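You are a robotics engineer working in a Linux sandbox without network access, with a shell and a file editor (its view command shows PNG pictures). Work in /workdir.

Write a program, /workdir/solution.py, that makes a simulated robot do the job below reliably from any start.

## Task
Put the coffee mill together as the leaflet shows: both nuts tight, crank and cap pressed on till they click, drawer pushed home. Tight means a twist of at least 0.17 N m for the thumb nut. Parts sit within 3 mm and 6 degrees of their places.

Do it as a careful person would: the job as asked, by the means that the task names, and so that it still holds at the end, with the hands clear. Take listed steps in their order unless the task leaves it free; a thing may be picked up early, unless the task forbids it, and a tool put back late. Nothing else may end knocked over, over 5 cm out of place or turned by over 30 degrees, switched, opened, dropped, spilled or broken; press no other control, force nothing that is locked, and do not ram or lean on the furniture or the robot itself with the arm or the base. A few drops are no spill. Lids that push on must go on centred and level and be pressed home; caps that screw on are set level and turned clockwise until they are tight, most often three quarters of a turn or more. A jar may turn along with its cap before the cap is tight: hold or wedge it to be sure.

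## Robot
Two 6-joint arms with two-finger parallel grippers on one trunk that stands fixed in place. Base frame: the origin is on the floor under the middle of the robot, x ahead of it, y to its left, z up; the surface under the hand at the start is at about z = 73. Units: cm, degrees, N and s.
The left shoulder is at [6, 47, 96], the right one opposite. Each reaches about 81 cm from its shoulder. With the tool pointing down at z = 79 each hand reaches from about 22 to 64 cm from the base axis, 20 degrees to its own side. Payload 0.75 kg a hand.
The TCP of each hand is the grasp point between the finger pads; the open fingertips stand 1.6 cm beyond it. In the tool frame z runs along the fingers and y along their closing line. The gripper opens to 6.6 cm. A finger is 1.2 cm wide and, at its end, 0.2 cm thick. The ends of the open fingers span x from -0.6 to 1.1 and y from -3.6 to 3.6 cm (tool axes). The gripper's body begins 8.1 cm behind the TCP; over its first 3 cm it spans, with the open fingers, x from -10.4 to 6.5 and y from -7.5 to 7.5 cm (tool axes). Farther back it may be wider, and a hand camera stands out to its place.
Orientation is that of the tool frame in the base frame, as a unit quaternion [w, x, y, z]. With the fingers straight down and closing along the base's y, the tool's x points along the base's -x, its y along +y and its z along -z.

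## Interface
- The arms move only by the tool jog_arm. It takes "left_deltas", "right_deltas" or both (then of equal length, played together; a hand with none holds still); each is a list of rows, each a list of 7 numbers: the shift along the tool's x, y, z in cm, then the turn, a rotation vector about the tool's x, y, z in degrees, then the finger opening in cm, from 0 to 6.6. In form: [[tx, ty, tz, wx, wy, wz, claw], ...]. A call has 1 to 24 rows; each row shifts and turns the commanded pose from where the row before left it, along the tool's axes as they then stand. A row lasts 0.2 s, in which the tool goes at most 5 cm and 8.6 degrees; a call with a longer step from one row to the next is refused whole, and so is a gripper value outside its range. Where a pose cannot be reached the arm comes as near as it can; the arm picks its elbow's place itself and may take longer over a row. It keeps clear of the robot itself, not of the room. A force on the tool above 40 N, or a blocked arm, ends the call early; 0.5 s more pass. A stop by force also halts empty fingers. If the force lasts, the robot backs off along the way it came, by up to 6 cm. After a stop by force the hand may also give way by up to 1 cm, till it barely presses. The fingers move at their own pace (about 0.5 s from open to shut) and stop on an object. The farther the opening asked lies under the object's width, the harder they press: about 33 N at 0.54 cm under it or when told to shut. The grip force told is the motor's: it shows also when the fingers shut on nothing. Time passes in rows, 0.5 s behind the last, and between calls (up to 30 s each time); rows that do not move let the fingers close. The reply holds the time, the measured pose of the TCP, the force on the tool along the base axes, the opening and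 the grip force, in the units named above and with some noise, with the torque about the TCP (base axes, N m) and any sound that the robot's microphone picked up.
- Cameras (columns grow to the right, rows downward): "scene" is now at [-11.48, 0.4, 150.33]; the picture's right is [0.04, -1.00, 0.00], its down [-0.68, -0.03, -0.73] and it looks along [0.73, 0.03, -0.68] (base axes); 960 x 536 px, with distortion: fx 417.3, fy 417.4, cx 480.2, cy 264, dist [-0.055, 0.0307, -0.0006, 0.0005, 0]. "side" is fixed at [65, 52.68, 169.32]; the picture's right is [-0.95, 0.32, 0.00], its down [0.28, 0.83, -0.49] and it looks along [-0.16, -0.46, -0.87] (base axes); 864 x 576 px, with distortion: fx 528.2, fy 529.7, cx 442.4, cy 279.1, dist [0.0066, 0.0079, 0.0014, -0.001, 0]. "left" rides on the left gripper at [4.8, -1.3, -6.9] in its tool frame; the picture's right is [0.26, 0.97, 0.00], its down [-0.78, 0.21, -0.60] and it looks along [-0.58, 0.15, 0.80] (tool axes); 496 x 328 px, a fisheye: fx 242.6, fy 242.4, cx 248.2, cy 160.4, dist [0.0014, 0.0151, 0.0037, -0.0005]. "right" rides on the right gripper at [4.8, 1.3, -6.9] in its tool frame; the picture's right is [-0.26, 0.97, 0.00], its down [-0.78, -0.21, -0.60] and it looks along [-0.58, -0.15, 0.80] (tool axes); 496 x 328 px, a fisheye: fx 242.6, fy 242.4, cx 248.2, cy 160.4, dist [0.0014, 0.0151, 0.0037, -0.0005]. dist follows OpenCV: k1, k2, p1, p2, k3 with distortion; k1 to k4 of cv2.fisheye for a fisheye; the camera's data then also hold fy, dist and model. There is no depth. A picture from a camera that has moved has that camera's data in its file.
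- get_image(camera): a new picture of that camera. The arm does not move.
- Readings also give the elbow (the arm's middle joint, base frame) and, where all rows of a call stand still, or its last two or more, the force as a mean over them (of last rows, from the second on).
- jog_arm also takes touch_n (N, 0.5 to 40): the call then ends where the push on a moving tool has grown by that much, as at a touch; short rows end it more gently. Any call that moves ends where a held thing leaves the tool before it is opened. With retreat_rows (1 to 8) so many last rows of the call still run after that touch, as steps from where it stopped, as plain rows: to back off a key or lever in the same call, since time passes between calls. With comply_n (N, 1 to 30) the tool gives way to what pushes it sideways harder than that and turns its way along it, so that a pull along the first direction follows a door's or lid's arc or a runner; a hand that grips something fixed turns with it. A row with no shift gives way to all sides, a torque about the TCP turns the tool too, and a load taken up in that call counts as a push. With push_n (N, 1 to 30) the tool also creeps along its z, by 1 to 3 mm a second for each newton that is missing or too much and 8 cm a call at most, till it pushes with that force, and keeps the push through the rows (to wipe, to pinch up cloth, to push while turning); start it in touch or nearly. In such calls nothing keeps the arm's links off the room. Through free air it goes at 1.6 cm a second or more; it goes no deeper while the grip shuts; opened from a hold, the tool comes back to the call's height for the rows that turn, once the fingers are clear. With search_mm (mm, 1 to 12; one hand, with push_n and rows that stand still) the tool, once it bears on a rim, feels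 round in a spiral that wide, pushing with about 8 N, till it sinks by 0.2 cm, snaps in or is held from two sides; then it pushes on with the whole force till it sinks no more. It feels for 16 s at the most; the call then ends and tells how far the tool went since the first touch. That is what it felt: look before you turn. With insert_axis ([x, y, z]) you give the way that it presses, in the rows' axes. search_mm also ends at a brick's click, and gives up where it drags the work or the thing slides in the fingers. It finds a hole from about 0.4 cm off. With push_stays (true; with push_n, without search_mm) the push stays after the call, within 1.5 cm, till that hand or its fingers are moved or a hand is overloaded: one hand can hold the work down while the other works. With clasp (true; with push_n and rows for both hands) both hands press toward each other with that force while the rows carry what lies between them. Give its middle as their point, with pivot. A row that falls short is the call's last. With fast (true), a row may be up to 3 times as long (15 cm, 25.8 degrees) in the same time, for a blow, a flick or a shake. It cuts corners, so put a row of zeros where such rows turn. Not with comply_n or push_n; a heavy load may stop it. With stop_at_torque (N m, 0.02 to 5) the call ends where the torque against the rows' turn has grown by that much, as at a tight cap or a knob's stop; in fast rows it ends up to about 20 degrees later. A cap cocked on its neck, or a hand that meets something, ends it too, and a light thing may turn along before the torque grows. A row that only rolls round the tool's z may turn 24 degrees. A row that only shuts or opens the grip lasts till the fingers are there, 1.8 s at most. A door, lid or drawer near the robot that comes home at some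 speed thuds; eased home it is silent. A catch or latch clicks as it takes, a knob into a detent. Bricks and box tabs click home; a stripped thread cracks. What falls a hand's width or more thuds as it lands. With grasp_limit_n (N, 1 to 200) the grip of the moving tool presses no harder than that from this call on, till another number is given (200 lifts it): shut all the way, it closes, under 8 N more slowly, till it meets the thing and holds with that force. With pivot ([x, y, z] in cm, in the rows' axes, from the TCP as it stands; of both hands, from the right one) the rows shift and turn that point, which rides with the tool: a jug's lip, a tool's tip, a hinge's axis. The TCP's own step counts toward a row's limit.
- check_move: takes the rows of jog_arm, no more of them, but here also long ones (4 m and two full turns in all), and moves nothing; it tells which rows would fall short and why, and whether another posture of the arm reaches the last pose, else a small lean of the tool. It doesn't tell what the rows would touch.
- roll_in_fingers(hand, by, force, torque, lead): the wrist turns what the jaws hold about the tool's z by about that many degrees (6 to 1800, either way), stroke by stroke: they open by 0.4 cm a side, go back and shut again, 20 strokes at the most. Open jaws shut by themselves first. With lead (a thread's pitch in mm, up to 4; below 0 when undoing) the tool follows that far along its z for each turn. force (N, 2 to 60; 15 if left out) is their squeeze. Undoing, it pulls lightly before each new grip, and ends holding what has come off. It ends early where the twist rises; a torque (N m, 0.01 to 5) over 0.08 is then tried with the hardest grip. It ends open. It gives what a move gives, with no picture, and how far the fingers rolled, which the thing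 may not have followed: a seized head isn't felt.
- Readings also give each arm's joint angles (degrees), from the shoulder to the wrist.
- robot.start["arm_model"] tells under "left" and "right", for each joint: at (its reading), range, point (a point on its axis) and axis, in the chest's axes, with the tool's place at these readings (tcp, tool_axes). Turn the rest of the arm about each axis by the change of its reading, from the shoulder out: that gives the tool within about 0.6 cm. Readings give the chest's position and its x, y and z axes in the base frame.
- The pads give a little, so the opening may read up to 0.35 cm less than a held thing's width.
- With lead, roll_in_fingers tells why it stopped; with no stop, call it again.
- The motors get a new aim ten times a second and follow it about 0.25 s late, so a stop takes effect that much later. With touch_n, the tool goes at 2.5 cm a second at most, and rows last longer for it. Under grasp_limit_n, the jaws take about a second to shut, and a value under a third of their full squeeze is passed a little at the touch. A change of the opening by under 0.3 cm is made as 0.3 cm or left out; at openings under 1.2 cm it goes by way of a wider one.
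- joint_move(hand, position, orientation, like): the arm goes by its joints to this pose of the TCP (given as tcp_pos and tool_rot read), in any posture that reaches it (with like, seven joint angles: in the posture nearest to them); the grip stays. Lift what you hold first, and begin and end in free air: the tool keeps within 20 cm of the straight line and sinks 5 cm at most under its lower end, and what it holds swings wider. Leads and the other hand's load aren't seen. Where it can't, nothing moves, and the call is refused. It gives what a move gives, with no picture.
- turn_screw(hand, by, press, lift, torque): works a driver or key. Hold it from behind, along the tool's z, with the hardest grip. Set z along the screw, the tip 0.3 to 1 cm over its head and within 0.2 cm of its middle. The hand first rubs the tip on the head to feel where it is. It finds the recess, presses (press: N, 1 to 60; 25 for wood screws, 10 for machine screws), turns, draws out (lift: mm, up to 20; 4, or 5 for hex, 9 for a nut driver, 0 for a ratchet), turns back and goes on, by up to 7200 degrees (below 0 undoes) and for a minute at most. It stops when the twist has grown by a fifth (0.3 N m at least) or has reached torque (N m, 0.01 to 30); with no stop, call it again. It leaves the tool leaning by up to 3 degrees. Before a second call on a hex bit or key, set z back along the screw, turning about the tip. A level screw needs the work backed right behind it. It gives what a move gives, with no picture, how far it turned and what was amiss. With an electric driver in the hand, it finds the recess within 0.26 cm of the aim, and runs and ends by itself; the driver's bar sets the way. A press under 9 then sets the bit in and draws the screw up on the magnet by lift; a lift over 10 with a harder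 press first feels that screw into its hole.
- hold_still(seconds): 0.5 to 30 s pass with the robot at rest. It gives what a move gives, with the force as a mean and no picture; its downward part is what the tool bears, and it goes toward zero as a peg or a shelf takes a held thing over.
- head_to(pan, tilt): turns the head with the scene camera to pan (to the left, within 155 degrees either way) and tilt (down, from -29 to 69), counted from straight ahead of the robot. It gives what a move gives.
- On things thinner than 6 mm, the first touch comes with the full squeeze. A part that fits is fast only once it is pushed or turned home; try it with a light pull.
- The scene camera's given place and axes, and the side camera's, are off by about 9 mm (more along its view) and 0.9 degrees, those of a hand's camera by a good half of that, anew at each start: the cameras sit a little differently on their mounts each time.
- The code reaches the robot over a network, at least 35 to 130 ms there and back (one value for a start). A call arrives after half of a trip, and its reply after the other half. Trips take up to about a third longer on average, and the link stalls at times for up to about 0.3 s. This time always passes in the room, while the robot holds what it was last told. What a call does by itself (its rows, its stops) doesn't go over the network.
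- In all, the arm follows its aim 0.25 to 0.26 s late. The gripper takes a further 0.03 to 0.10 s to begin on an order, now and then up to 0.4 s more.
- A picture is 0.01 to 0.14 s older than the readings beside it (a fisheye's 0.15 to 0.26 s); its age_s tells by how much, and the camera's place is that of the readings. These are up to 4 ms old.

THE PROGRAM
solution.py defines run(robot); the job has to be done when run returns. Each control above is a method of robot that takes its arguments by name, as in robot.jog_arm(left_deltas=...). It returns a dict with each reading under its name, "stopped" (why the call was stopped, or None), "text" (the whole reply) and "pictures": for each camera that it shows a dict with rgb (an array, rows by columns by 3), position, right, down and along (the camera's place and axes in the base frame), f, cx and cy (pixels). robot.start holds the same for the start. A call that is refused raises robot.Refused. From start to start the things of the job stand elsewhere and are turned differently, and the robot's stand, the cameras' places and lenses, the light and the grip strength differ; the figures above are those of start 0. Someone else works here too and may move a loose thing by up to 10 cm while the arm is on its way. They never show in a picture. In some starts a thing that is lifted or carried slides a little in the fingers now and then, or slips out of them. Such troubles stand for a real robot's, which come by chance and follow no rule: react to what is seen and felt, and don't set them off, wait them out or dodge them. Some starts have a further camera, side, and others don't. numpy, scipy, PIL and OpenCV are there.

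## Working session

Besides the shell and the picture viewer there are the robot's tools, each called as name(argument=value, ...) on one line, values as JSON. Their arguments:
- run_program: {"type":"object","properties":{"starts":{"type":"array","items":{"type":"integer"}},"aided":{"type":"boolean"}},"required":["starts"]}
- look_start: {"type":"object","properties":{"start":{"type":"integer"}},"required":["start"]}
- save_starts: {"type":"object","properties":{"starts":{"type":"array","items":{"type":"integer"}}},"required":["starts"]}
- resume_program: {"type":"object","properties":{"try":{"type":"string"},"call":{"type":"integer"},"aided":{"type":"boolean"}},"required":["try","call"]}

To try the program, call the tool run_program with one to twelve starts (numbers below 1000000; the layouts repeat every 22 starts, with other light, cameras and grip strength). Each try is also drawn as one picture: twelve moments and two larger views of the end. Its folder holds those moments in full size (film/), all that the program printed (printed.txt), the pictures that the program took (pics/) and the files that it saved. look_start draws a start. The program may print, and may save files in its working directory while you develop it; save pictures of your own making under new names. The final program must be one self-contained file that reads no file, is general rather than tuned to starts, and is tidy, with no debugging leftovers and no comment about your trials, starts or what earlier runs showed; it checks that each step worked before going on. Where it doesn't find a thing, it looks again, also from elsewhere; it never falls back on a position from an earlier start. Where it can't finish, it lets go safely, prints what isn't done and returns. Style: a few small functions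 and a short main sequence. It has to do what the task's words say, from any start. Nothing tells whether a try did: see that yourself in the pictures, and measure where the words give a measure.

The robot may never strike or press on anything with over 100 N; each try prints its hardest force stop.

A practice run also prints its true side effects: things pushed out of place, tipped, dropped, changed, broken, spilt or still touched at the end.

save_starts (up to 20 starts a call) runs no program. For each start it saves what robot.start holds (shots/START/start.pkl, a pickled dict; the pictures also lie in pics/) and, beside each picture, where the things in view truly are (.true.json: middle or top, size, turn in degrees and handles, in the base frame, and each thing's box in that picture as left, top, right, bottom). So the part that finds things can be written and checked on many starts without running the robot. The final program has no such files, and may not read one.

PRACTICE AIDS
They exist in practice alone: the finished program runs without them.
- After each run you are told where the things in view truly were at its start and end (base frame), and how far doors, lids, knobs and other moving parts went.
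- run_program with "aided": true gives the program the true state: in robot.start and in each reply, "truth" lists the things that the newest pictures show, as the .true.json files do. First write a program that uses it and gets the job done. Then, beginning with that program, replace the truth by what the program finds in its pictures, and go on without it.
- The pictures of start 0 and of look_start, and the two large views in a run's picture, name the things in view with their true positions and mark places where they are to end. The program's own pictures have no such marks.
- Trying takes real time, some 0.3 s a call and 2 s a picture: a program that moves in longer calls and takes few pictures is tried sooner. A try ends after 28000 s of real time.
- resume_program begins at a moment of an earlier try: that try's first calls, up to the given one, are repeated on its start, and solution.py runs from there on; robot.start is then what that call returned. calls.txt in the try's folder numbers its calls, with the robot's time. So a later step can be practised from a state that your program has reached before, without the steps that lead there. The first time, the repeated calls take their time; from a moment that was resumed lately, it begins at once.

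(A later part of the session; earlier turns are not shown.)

run_program(starts=[22,25,33,34,35,36,37,38,39,40,42,43], aided=true)

```text
start 22: the program ran to its end; ended at 2229 s after 1412 calls; force stops 0; side effects: none; picture: runs/038_start22/film.png
truly, at the start (base frame, cm): burr spindle middle [65.2, 10.2, 79.5], turned -70.0 degrees; burr ring middle [40.7, -2.2, 74.9], turned 144.0 degrees; bean hopper middle [59.3, -12.5, 77.2], turned -173.0 degrees; hopper lid middle [41.8, -26.8, 75.4], turned -149.0 degrees; setting collar middle [50.7, -37.4, 73.6], turned -27.0 degrees; grounds drawer middle [44.7, 13.8, 76.4], turned -93.0 degrees; thumb nut middle [48.7, -13.7, 75.3], turned -56.0 degrees; thumb nut middle [52.2, -25.7, 75.3], turned 2.0 degrees; mill crank middle [58.4, 36.0, 74.8], turned 25.0 degrees; spindle cap middle [63.4, -35.6, 73.9], turned 179.0 degrees; mill box middle [55.5, 0.5, 79.1], turned -90.0 degrees; coffee mill board middle [54.5, 0.5, 73.7], turned -90.0 degrees
truly, at the end (base frame, cm): burr spindle middle [55.6, 0.3, 87.1], turned -27.0 degrees; burr ring middle [55.5, 0.4, 83.6], turned 27.0 degrees; bean hopper middle [55.6, 0.4, 84.8], turned 136.0 degrees; hopper lid middle [55.6, 0.3, 87.7], turned 161.0 degrees; setting collar middle [55.6, 0.3, 89.2], turned -92.0 degrees; grounds drawer middle [52.8, 0.3, 77.4], turned -89.0 degrees; thumb nut middle [60.0, -4.0, 83.3], turned -5.0 degrees; thumb nut middle [51.1, 4.7, 83.3], turned -112.0 degrees; mill crank middle [55.6, -3.5, 91.5], turned -90.0 degrees; spindle cap middle [55.6, 0.2, 92.0], turned -26.0 degrees
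Setback: the box is not where it was.
done

start 25: the program ran to its end; ended at 836 s after 502 calls; force stops 0; side effects: none; picture: runs/038_start25/film.png
truly, at the start (base frame, cm): burr spindle middle [65.2, 13.4, 79.5], turned -159.0 degrees; burr ring middle [41.6, 13.7, 75.3], turned 161.0 degrees; bean hopper middle [51.0, -22.5, 77.2], turned 166.0 degrees; hopper lid middle [62.5, -45.5, 74.9], turned 142.0 degrees; setting collar middle [66.8, -19.7, 75.1], turned 59.0 degrees; grounds drawer middle [41.7, -6.1, 76.4], turned 1.0 degrees; thumb nut middle [45.4, -39.9, 75.3], turned -77.0 degrees; thumb nut middle [61.5, -32.2, 75.3], turned 45.0 degrees; mill crank middle [58.4, 20.7, 75.6], turned 95.0 degrees; spindle cap middle [55.1, -38.9, 75.4], turned -163.0 degrees; mill box middle [55.5, -9.5, 79.1], turned -90.0 degrees; coffee mill board middle [54.5, -9.5, 73.7], turned -90.0 degrees
truly, at the end (base frame, cm): burr spindle middle [55.5, -9.4, 87.1], turned -147.0 degrees; burr ring middle [55.5, -9.5, 83.6], turned 121.0 degrees; bean hopper middle [55.6, -9.5, 84.8], turned 136.0 degrees; hopper lid middle [62.5, -45.5, 74.9], turned 142.0 degrees; setting collar middle [66.8, -19.7, 75.1], turned 59.0 degrees; grounds drawer middle [41.7, -6.1, 76.4], turned 1.0 degrees; thumb nut middle [45.4, -39.9, 75.3], turned -77.0 degrees; thumb nut middle [51.0, -5.1, 83.9], turned -12.0 degrees; mill crank middle [58.4, 20.7, 75.6], turned 95.0 degrees; spindle cap middle [55.1, -38.9, 75.4], turned -163.0 degrees
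Setback: there is no room to hold the box.
Setback: no free way for the left arm.
Setback: no free way for the left arm.
Setback: no free way for the left arm.
Setback: no free way for the left arm.
Setback: no free way for the left arm.
Setback: no free way for the left arm.
step 3  line 1853, in persist
    raise Trouble("too many setbacks")
<run_path>.Trouble: too many setbacks

start 33: the program ran to its end; ended at 2808 s after 1832 calls; force stops 0; side effects: none; picture: runs/038_start33/film.png
truly, at the start (base frame, cm): burr spindle middle [54.8, 13.2, 79.5], turned -40.0 degrees; burr ring middle [48.1, 29.2, 75.3], turned 78.0 degrees; bean hopper middle [56.2, -15.9, 77.2], turned -177.0 degrees; hopper lid middle [41.7, -27.4, 75.4], turned -55.0 degrees; setting collar middle [61.8, -36.1, 75.1], turned -151.0 degrees; grounds drawer middle [42.6, -1.6, 76.4], turned -5.0 degrees; thumb nut middle [54.5, -35.0, 75.3], turned -65.0 degrees; thumb nut middle [49.6, -26.0, 75.3], turned -120.0 degrees; mill crank middle [57.2, 24.1, 75.6], turned -73.0 degrees; spindle cap middle [56.0, -26.9, 75.4], turned -64.0 degrees; mill box middle [55.5, -4.5, 79.1], turned -90.0 degrees; coffee mill board middle [54.5, -4.5, 73.7], turned -90.0 degrees
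truly, at the end (base frame, cm): burr spindle middle [56.0, -4.6, 87.1], turned -68.0 degrees; burr ring middle [56.0, -4.4, 83.6], turned -14.0 degrees; bean hopper middle [56.0, -4.5, 84.8], turned 138.0 degrees; hopper lid middle [56.0, -4.6, 87.7], turned -88.0 degrees; setting collar middle [56.0, -4.6, 89.2], turned -141.0 degrees; grounds drawer middle [53.2, -4.5, 77.4], turned -87.0 degrees; thumb nut middle [60.6, -8.7, 83.3], turned -93.0 degrees; thumb nut middle [51.4, -0.3, 83.3], turned 124.0 degrees; mill crank middle [56.1, -8.4, 91.5], turned -89.0 degrees; spindle cap middle [56.0, -4.8, 92.2], turned -83.0 degrees
Setback: the mill crank sits badly in the fingers.
Setback: the mill crank would not come to lie right.
Setback: the mill crank sits badly in the fingers.
Setback: the mill crank sits badly in the fingers.
Setback: the mill crank sits badly in the fingers.
done

start 34: the program ran to its end; ended at 2416 s after 1478 calls; force stops 0; side effects: none; picture: runs/038_start34/film.png
truly, at the start (base frame, cm): burr spindle middle [55.3, 21.0, 79.5], turned 111.0 degrees; burr ring middle [50.0, 22.0, 75.3], turned -90.0 degrees; bean hopper middle [50.8, -18.2, 77.2], turned -1.0 degrees; hopper lid middle [66.8, -14.7, 75.4], turned 157.0 degrees; setting collar middle [42.3, -28.6, 75.1], turned -3.0 degrees; grounds drawer middle [40.1, 17.2, 76.1], turned -158.0 degrees; thumb nut middle [62.1, -21.8, 75.3], turned 125.0 degrees; thumb nut middle [43.5, 3.7, 75.3], turned -90.0 degrees; mill crank middle [53.6, 29.4, 75.6], turned -121.0 degrees; spindle cap middle [42.4, -11.9, 75.4], turned -7.0 degrees; mill box middle [55.5, 0.5, 79.1], turned -90.0 degrees; coffee mill board middle [54.5, 0.5, 73.7],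 turned -90.0 degrees
truly, at the end (base frame, cm): burr spindle middle [55.8, 0.3, 87.1], turned 59.0 degrees; burr ring middle [55.7, 0.4, 83.6], turned -17.0 degrees; bean hopper middle [55.8, 0.4, 84.8], turned -44.0 degrees; hopper lid middle [55.8, 0.3, 87.7], turned 128.0 degrees; setting collar middle [55.8, 0.3, 89.2], turned -87.0 degrees; grounds drawer middle [53.0, 0.3, 77.4], turned -89.0 degrees; thumb nut middle [51.3, 4.7, 83.3], turned 59.0 degrees; thumb nut middle [60.2, -4.0, 83.3], turned -68.0 degrees; mill crank middle [55.6, -3.5, 91.5], turned -93.0 degrees; spindle cap middle [55.8, 0.2, 92.0], turned -45.0 degrees
Setback: the mill crank would not come to lie right.
done

start 35: the program ran to its end; ended at 2742 s after 1524 calls; force stops 0; side effects: none; picture: runs/038_start35/film.png
truly, at the start (base frame, cm): burr spindle middle [62.4, 28.6, 79.5], turned -67.0 degrees; burr ring middle [50.0, 17.0, 75.3], turned -90.0 degrees; bean hopper middle [64.0, -35.2, 77.2], turned -144.0 degrees; hopper lid middle [51.2, -31.7, 75.4], turned -178.0 degrees; setting collar middle [40.7, -7.9, 74.5], turned -140.0 degrees; grounds drawer middle [50.1, -19.1, 76.4], turned 49.0 degrees; thumb nut middle [47.8, -40.6, 74.0], turned -111.0 degrees; thumb nut middle [42.1, -1.9, 75.3], turned 48.0 degrees; mill crank middle [62.9, 14.6, 75.6], turned 92.0 degrees; mill box middle [55.5, -4.5, 79.1], turned -90.0 degrees; coffee mill board middle [54.5, -4.5, 73.7], turned -90.0 degrees
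truly, at the end (base frame, cm): burr spindle middle [55.9, 0.6, 87.1], turned -165.0 degrees; burr ring middle [56.0, 0.6, 83.6], turned -29.0 degrees; bean hopper middle [56.0, 0.7, 84.8], turned -55.0 degrees; hopper lid middle [56.0, 0.6, 87.7], turned 147.0 degrees; setting collar middle [55.9, 0.6, 89.2], turned 163.0 degrees; grounds drawer middle [53.3, 1.2, 77.4], turned -100.0 degrees; thumb nut middle [52.4, 5.8, 83.3], turned -50.0 degrees; thumb nut middle [59.6, -4.4, 83.3], turned 77.0 degrees; mill crank middle [55.2, -3.2, 91.5], turned -101.0 degrees; spindle cap middle [55.9, 0.4, 92.2], turned -67.0 degrees
Setback: no way to take the spindle cap.
Setback: the box is not where it was.
Setback: there is no room to push the box aside.
Setback: there is no room to push the box aside.
Setback: there is no room to push the box aside.
Setback: there is no room to push the box aside.
Setback: there is no room to push the box aside.
Setback: there is no room to push the box aside.
Setback: there is no room to push the box aside.
step 9  line 1853, in persist
    raise Trouble("too many setbacks")
<run_path>.Trouble: too many setbacks

start 36: the program ran to its end; ended at 2431 s after 1508 calls; force stops 0; side effects: none; picture: runs/038_start36/film.png
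truly, at the start (base frame, cm): burr spindle middle [60.8, 33.2, 79.5], turned 7.0 degrees; burr ring middle [45.1, 6.2, 75.3], turned -93.0 degrees; bean hopper middle [60.8, -12.4, 77.2], turned -8.0 degrees; hopper lid middle [53.7, -35.6, 74.9], turned 114.0 degrees; setting collar middle [60.6, -28.1, 75.1], turned -136.0 degrees; grounds drawer middle [40.2, 23.5, 76.1], turned -15.0 degrees; thumb nut middle [42.9, -5.9, 75.3], turned 49.0 degrees; thumb nut middle [65.5, -34.1, 75.3], turned 92.0 degrees; mill crank middle [52.6, 29.3, 75.6], turned -64.0 degrees; spindle cap middle [46.8, -11.1, 75.4], turned 76.0 degrees; mill box middle [55.5, 0.5, 79.1], turned -90.0 degrees; coffee mill board middle [54.5, 0.5, 73.7], turned -90.0 degrees
truly, at the end (base frame, cm): burr spindle middle [55.1, -0.2, 87.1], turned -116.0 degrees; burr ring middle [55.0, -0.1, 83.6], turned -174.0 degrees; bean hopper middle [55.1, -0.2, 84.8], turned -51.0 degrees; hopper lid middle [55.1, -0.3, 87.7], turned -102.0 degrees; setting collar middle [55.1, -0.3, 89.2], turned -40.0 degrees; grounds drawer middle [52.3, 0.2, 77.4], turned -97.0 degrees; thumb nut middle [51.2, 4.8, 83.3], turned 30.0 degrees; thumb nut middle [58.9, -5.0, 83.3], turned 139.0 degrees; mill crank middle [54.8, -4.2, 91.4], turned -94.0 degrees; spindle cap middle [55.1, -0.5, 92.1], turned 118.0 degrees
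Setback: the box is not where it was.
done

start 37: the program ran to its end; ended at 3029 s after 1821 calls; force stops 0; side effects: none; picture: runs/038_start37/film.png
truly, at the start (base frame, cm): burr spindle middle [56.4, 32.2, 78.0], turned -81.0 degrees; burr ring middle [46.3, 21.2, 75.3], turned 64.0 degrees; bean hopper middle [56.5, -17.5, 77.2], turned -165.0 degrees; hopper lid middle [68.5, -28.4, 74.9], turned 110.0 degrees; setting collar middle [63.1, -35.1, 75.1], turned -2.0 degrees; grounds drawer middle [51.3, 8.4, 76.4], turned -90.0 degrees; thumb nut middle [70.8, -19.3, 73.8], turned 119.0 degrees; thumb nut middle [44.3, -1.7, 75.3], turned -43.0 degrees; mill crank middle [61.1, 23.7, 75.6], turned 115.0 degrees; spindle cap middle [49.4, -26.2, 75.4], turned -177.0 degrees; mill box middle [55.5, -4.5, 79.1], turned -90.0 degrees; coffee mill board middle [54.5, -4.5, 73.7], turned -90.0 degrees
truly, at the end (base frame, cm): burr spindle middle [55.8, -4.4, 87.1], turned -29.0 degrees; burr ring middle [55.7, -4.4, 83.6], turned 114.0 degrees; bean hopper middle [55.8, -4.4, 84.8], turned 135.0 degrees; hopper lid middle [55.8, -4.4, 87.7], turned 116.0 degrees; setting collar middle [55.8, -4.4, 89.2], turned 101.0 degrees; grounds drawer middle [53.0, -4.4, 77.4], turned -89.0 degrees; thumb nut middle [51.3, 0.0, 83.3], turned -151.0 degrees; thumb nut middle [60.2, -8.7, 83.3], turned -23.0 degrees; mill crank middle [55.7, -8.2, 91.5], turned -92.0 degrees; spindle cap middle [55.8, -4.5, 92.0], turned 109.0 degrees
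Setback: the fingers lost hold of the thumb nut.
Setback: the mill crank sits badly in the fingers.
Setback: the mill crank sits badly in the fingers.
Setback: the mill crank sits badly in the fingers.
Setback: the mill crank sits badly in the fingers.
Setback: the mill crank sits badly in the fingers.
done

start 38: the program ran to its end; ended at 2497 s after 1552 calls; force stops 0; side effects: none; picture: runs/038_start38/film.png
truly, at the start (base frame, cm): burr spindle middle [59.9, 25.1, 79.5], turned 52.0 degrees; burr ring middle [42.8, 4.1, 75.3], turned -105.0 degrees; bean hopper middle [53.8, -10.9, 77.2], turned -1.0 degrees; hopper lid middle [50.2, -24.9, 75.4], turned 94.0 degrees; setting collar middle [60.6, -21.6, 75.1], turned 48.0 degrees; grounds drawer middle [46.5, 20.0, 76.4], turned -28.0 degrees; thumb nut middle [40.3, -3.5, 74.0], turned -45.0 degrees; thumb nut middle [42.8, -16.8, 75.3], turned -169.0 degrees; mill crank middle [54.4, 30.7, 75.6], turned -28.0 degrees; spindle cap middle [56.7, -34.4, 75.4], turned 116.0 degrees; mill box middle [55.5, 0.5, 79.1], turned -90.0 degrees; coffee mill board middle [54.5, 0.5, 73.7], turned -90.0 degrees
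truly, at the end (base frame, cm): burr spindle middle [54.7, -0.3, 87.1], turned -65.0 degrees; burr ring middle [54.7, -0.2, 83.6], turned -140.0 degrees; bean hopper middle [54.7, -0.3, 84.8], turned -53.0 degrees; hopper lid middle [54.7, -0.3, 87.7], turned 145.0 degrees; setting collar middle [54.7, -0.3, 89.2], turned -5.0 degrees; grounds drawer middle [52.0, 0.2, 77.4], turned -98.0 degrees; thumb nut middle [51.0, 4.8, 83.3], turned 34.0 degrees; thumb nut middle [58.4, -5.2, 83.3], turned -131.0 degrees; mill crank middle [54.2, -4.1, 91.5], turned -97.0 degrees; spindle cap middle [54.7, -0.4, 92.0], turned -178.0 degrees
Setback: the mill crank would not come to lie right.
done

start 39: the program ran to its end; ended at 2467 s after 1508 calls; force stops 0; side effects: none; picture: runs/038_start39/film.png
truly, at the start (base frame, cm): burr spindle middle [62.9, 21.1, 79.5], turned -159.0 degrees; burr ring middle [44.2, 30.4, 75.3], turned -161.0 degrees; bean hopper middle [43.3, -13.4, 77.2], turned -1.0 degrees; hopper lid middle [67.1, -11.8, 75.4], turned 75.0 degrees; setting collar middle [56.4, -32.1, 75.1], turned -72.0 degrees; grounds drawer middle [46.6, 17.5, 76.4], turned -108.0 degrees; thumb nut middle [45.8, -2.9, 75.3], turned -101.0 degrees; thumb nut middle [45.8, 7.6, 75.3], turned 8.0 degrees; mill crank middle [58.3, 30.1, 75.6], turned -67.0 degrees; spindle cap middle [43.4, -32.9, 75.4], turned 90.0 degrees; mill box middle [55.5, 0.5, 79.1], turned -90.0 degrees; coffee mill board middle [54.5, 0.5, 73.7], turned -90.0 degrees
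truly, at the end (base frame, cm): burr spindle middle [55.8, 0.4, 87.1], turned -163.0 degrees; burr ring middle [55.8, 0.4, 83.6], turned -84.0 degrees; bean hopper middle [55.8, 0.4, 84.8], turned -45.0 degrees; hopper lid middle [55.8, 0.4, 87.7], turned 54.0 degrees; setting collar middle [55.8, 0.4, 89.2], turned -6.0 degrees; grounds drawer middle [53.0, 0.5, 77.4], turned -90.0 degrees; thumb nut middle [51.3, 4.8, 83.3], turned -116.0 degrees; thumb nut middle [60.2, -3.9, 83.3], turned 2.0 degrees; mill crank middle [55.9, -3.4, 91.5], turned -89.0 degrees; spindle cap middle [55.8, 0.3, 92.2], turned 173.0 degrees
Setback: the left arm was stopped in row 8 (left hand): the held thing left the tool.
done

start 40: the program ran to its end; ended at 2551 s after 1558 calls; force stops 0; side effects: none; picture: runs/038_start40/film.png
truly, at the start (base frame, cm): burr spindle middle [63.9, 9.8, 79.5], turned -162.0 degrees; burr ring middle [49.8, 24.3, 75.3], turned 72.0 degrees; bean hopper middle [54.5, -14.5, 77.2], turned 0.0 degrees; hopper lid middle [59.8, -25.0, 75.4], turned 72.0 degrees; setting collar middle [41.6, -22.6, 75.1], turned 44.0 degrees; grounds drawer middle [51.4, 13.4, 76.4], turned -90.0 degrees; thumb nut middle [44.3, -11.0, 75.3], turned -87.0 degrees; thumb nut middle [42.6, 0.2, 75.3], turned -81.0 degrees; mill crank middle [58.0, 39.6, 74.1], turned 62.0 degrees; spindle cap middle [66.6, -30.0, 75.4], turned 74.0 degrees; mill box middle [55.5, 0.5, 79.1], turned -90.0 degrees; coffee mill board middle [54.5, 0.5, 73.7], turned -90.0 degrees
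truly, at the end (base frame, cm): burr spindle middle [55.4, 0.0, 87.1], turned -178.0 degrees; burr ring middle [55.4, 0.2, 83.6], turned 86.0 degrees; bean hopper middle [55.5, 0.1, 84.8], turned -47.0 degrees; hopper lid middle [55.4, 0.1, 87.7], turned 118.0 degrees; setting collar middle [55.4, 0.0, 89.2], turned 106.0 degrees; grounds drawer middle [52.7, 0.2, 77.4], turned -92.0 degrees; thumb nut middle [59.7, -4.4, 83.3], turned -42.0 degrees; thumb nut middle [51.2, 4.8, 83.3], turned 163.0 degrees; mill crank middle [55.7, -3.8, 91.5], turned -86.0 degrees; spindle cap middle [55.4, -0.1, 92.0], turned 49.0 degrees
Setback: the mill crank slipped out of the fingers.
Setback: the box is not where it was.
done

start 42: the program ran to its end; ended at 1270 s after 753 calls; force stops 0; side effects: none; picture: runs/038_start42/film.png
truly, at the start (base frame, cm): burr spindle middle [58.1, 27.9, 78.0], turned -123.0 degrees; burr ring middle [45.9, 11.3, 75.3], turned 80.0 degrees; bean hopper middle [56.6, -25.6, 77.2], turned 64.0 degrees; hopper lid middle [50.8, -42.2, 75.4], turned 152.0 degrees; setting collar middle [44.5, -30.0, 75.1], turned -120.0 degrees; grounds drawer middle [42.2, 1.4, 76.4], turned 1.0 degrees; thumb nut middle [67.2, -33.8, 75.3], turned -131.0 degrees; thumb nut middle [42.9, -15.6, 75.3], turned 44.0 degrees; mill crank middle [57.6, 18.4, 75.6], turned -155.0 degrees; spindle cap middle [65.2, -18.8, 75.4], turned 18.0 degrees; mill box middle [55.5, -9.5, 79.1], turned -90.0 degrees; coffee mill board middle [54.5, -9.5, 73.7], turned -90.0 degrees
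truly, at the end (base frame, cm): burr spindle middle [55.5, -9.5, 87.1], turned 149.0 degrees; burr ring middle [55.5, -9.5, 83.6], turned -47.0 degrees; bean hopper middle [55.5, -9.5, 84.8], turned -44.0 degrees; hopper lid middle [50.8, -42.2, 75.4], turned 152.0 degrees; setting collar middle [44.5, -30.0, 75.1], turned -120.0 degrees; grounds drawer middle [42.2, 1.5, 76.4], turned 1.0 degrees; thumb nut middle [67.2, -33.8, 75.3], turned -131.0 degrees; thumb nut middle [51.1, -5.1, 83.9], turned -59.0 degrees; mill crank middle [57.7, 18.4, 75.6], turned -155.0 degrees; spindle cap middle [65.2, -18.8, 75.4], turned 18.0 degrees
Setback: the left camera did not make out the mill.
Setback: the left camera did not make out the mill.
Setback: the left camera did not make out the mill.
Setback: the left camera did not make out the mill.
Setback: the left camera did not make out the mill.
Setback: no free way for the left arm.
Setback: there is no room to hold the box.
Setback: no free way for the left arm.
Setback: no free way for the left arm.
Setback: no free way for the left arm.
Setback: no free way for the left arm.
Setback: no free way for the left arm.
step 3  line 1853, in persist
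    raise Trouble("too many setbacks")
<run_path>.Trouble: too many setbacks

start 43: the program ran to its end; ended at 833 s after 520 calls; force stops 0; side effects: none; picture: runs/038_start43/film.png
truly, at the start (base frame, cm): burr spindle middle [60.3, 21.9, 79.5], turned -28.0 degrees; burr ring middle [45.3, -3.9, 75.3], turned 11.0 degrees; bean hopper middle [54.5, -24.5, 77.2], turned 0.0 degrees; hopper lid middle [40.6, -21.4, 74.9], turned 135.0 degrees; setting collar middle [68.4, -32.9, 74.5], turned 142.0 degrees; grounds drawer middle [44.5, 19.4, 76.4], turned -16.0 degrees; thumb nut middle [54.6, -31.3, 75.3], turned 165.0 degrees; thumb nut middle [65.8, -43.1, 75.3], turned 44.0 degrees; mill crank middle [55.3, 27.8, 74.1], turned 177.0 degrees; spindle cap middle [42.8, -13.6, 75.4], turned 38.0 degrees; mill box middle [55.5, -9.5, 79.1], turned -90.0 degrees; coffee mill board middle [54.5, -9.5, 73.7], turned -90.0 degrees
truly, at the end (base frame, cm): burr spindle middle [55.5, -9.4, 87.1], turned -132.0 degrees; burr ring middle [55.5, -9.5, 83.6], turned 12.0 degrees; bean hopper middle [55.5, -9.5, 84.8], turned -44.0 degrees; hopper lid middle [40.6, -21.4, 74.9], turned 135.0 degrees; setting collar middle [68.4, -32.9, 74.5], turned 142.0 degrees; grounds drawer middle [44.5, 19.4, 76.4], turned -16.0 degrees; thumb nut middle [54.6, -31.3, 75.3], turned 165.0 degrees; thumb nut middle [51.0, -5.1, 83.9], turned 85.0 degrees; mill crank middle [55.3, 27.8, 74.1], turned 177.0 degrees; spindle cap middle [42.8, -13.6, 75.4], turned 38.0 degrees
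Setback: no free way for the left arm.
Setback: there is no room to hold the box.
Setback: no free way for the left arm.
Setback: no free way for the left arm.
Setback: there is no room to hold the box.
Setback: no free way for the left arm.
Setback: no free way for the left arm.
step 3  line 1853, in persist
    raise Trouble("too many setbacks")
<run_path>.Trouble: too many setbacks
```

```bash
cd /workdir; ls; wc -l src/*.py; cat mk.sh lg.sh; ls runs | tail -20
```

```text
__pycache__
armerr.pkl
bak
base0.py
common.py
data
dev.py
dump.py
e1.py
e2.py
ed.py
lag.py
lag2.py
lag3.py
lag4.py
lag5.py
lag6.py
lagD.pkl
lagR.pkl
lg.sh
m0.py
m1.py
m10.py
m2.py
m3.py
m4.py
m5.py
m6.py
m7.py
m8.py
m9.py
mk.sh
mont.py
old
pf.py
pics
plot.py
r3.py
runs
shots
show_parts.py
solution.py
src
start0
t_c1.py
t_cap.py
t_col.py
t_col2.py
t_dr.py
t_edge.py
t_f.py
t_f1.py
t_f2.py
t_f3.py
t_f4.py
t_f5.py
t_gt.py
t_h.py
t_id.py
t_k.py
t_mem.py
t_mill.py
t_mock.py
t_plan.py
t_shape.py
t_sw.py
t_tw.py
t_v.py
t_x1.py
tri.py
v
vis.py
x1.py
x2.py
x3.py
x4.py
x5.py
x6.py
x7.py
   204 src/a_geom.py
    87 src/b_parts.py
   185 src/c_vision.py
   231 src/d_arm.py
   233 src/e_plan.py
    64 src/exp0.py
   121 src/f_calib.py
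   279 src/f_find.py
   528 src/g_job.py
    36 src/kin0.py
    27 src/y_tools.py
   144 src/z_debug.py
  2139 total
#!/bin/bash
# usage: mk.sh LAST SKIP [checkpoint] [extra]
cd /workdir; (echo 'import os; os.environ["OMP_NUM_THREADS"]=os.environ["OPENBLAS_NUM_THREADS"]="1"'; cat src/[a-g]_*.py src/y_tools.py; echo "LAST, SKIP, RESUME = $1, [$2], '$3'"; cat src/z_debug.py; [ -n "$4" ] && cat $4) > solution.py; python3 -m py_compile solution.py && wc -l solution.py
#!/bin/bash
# lg.sh run pattern-from [n]
grep -v "jog\|followed\|study" runs/$1/log.txt | grep -v '^  File\|^    [a-z~^]\|^     *[~^]' | sed -n "/$2/,\$p" | cut -c1-${4:-205} | head -${3:-40}
037_start14
037_start15
037_start16
037_start17
037_start18
037_start19
037_start20
037_start21
038_start22
038_start25
038_start33
038_start34
038_start35
038_start36
038_start37
038_start38
038_start39
038_start40
038_start42
038_start43
```

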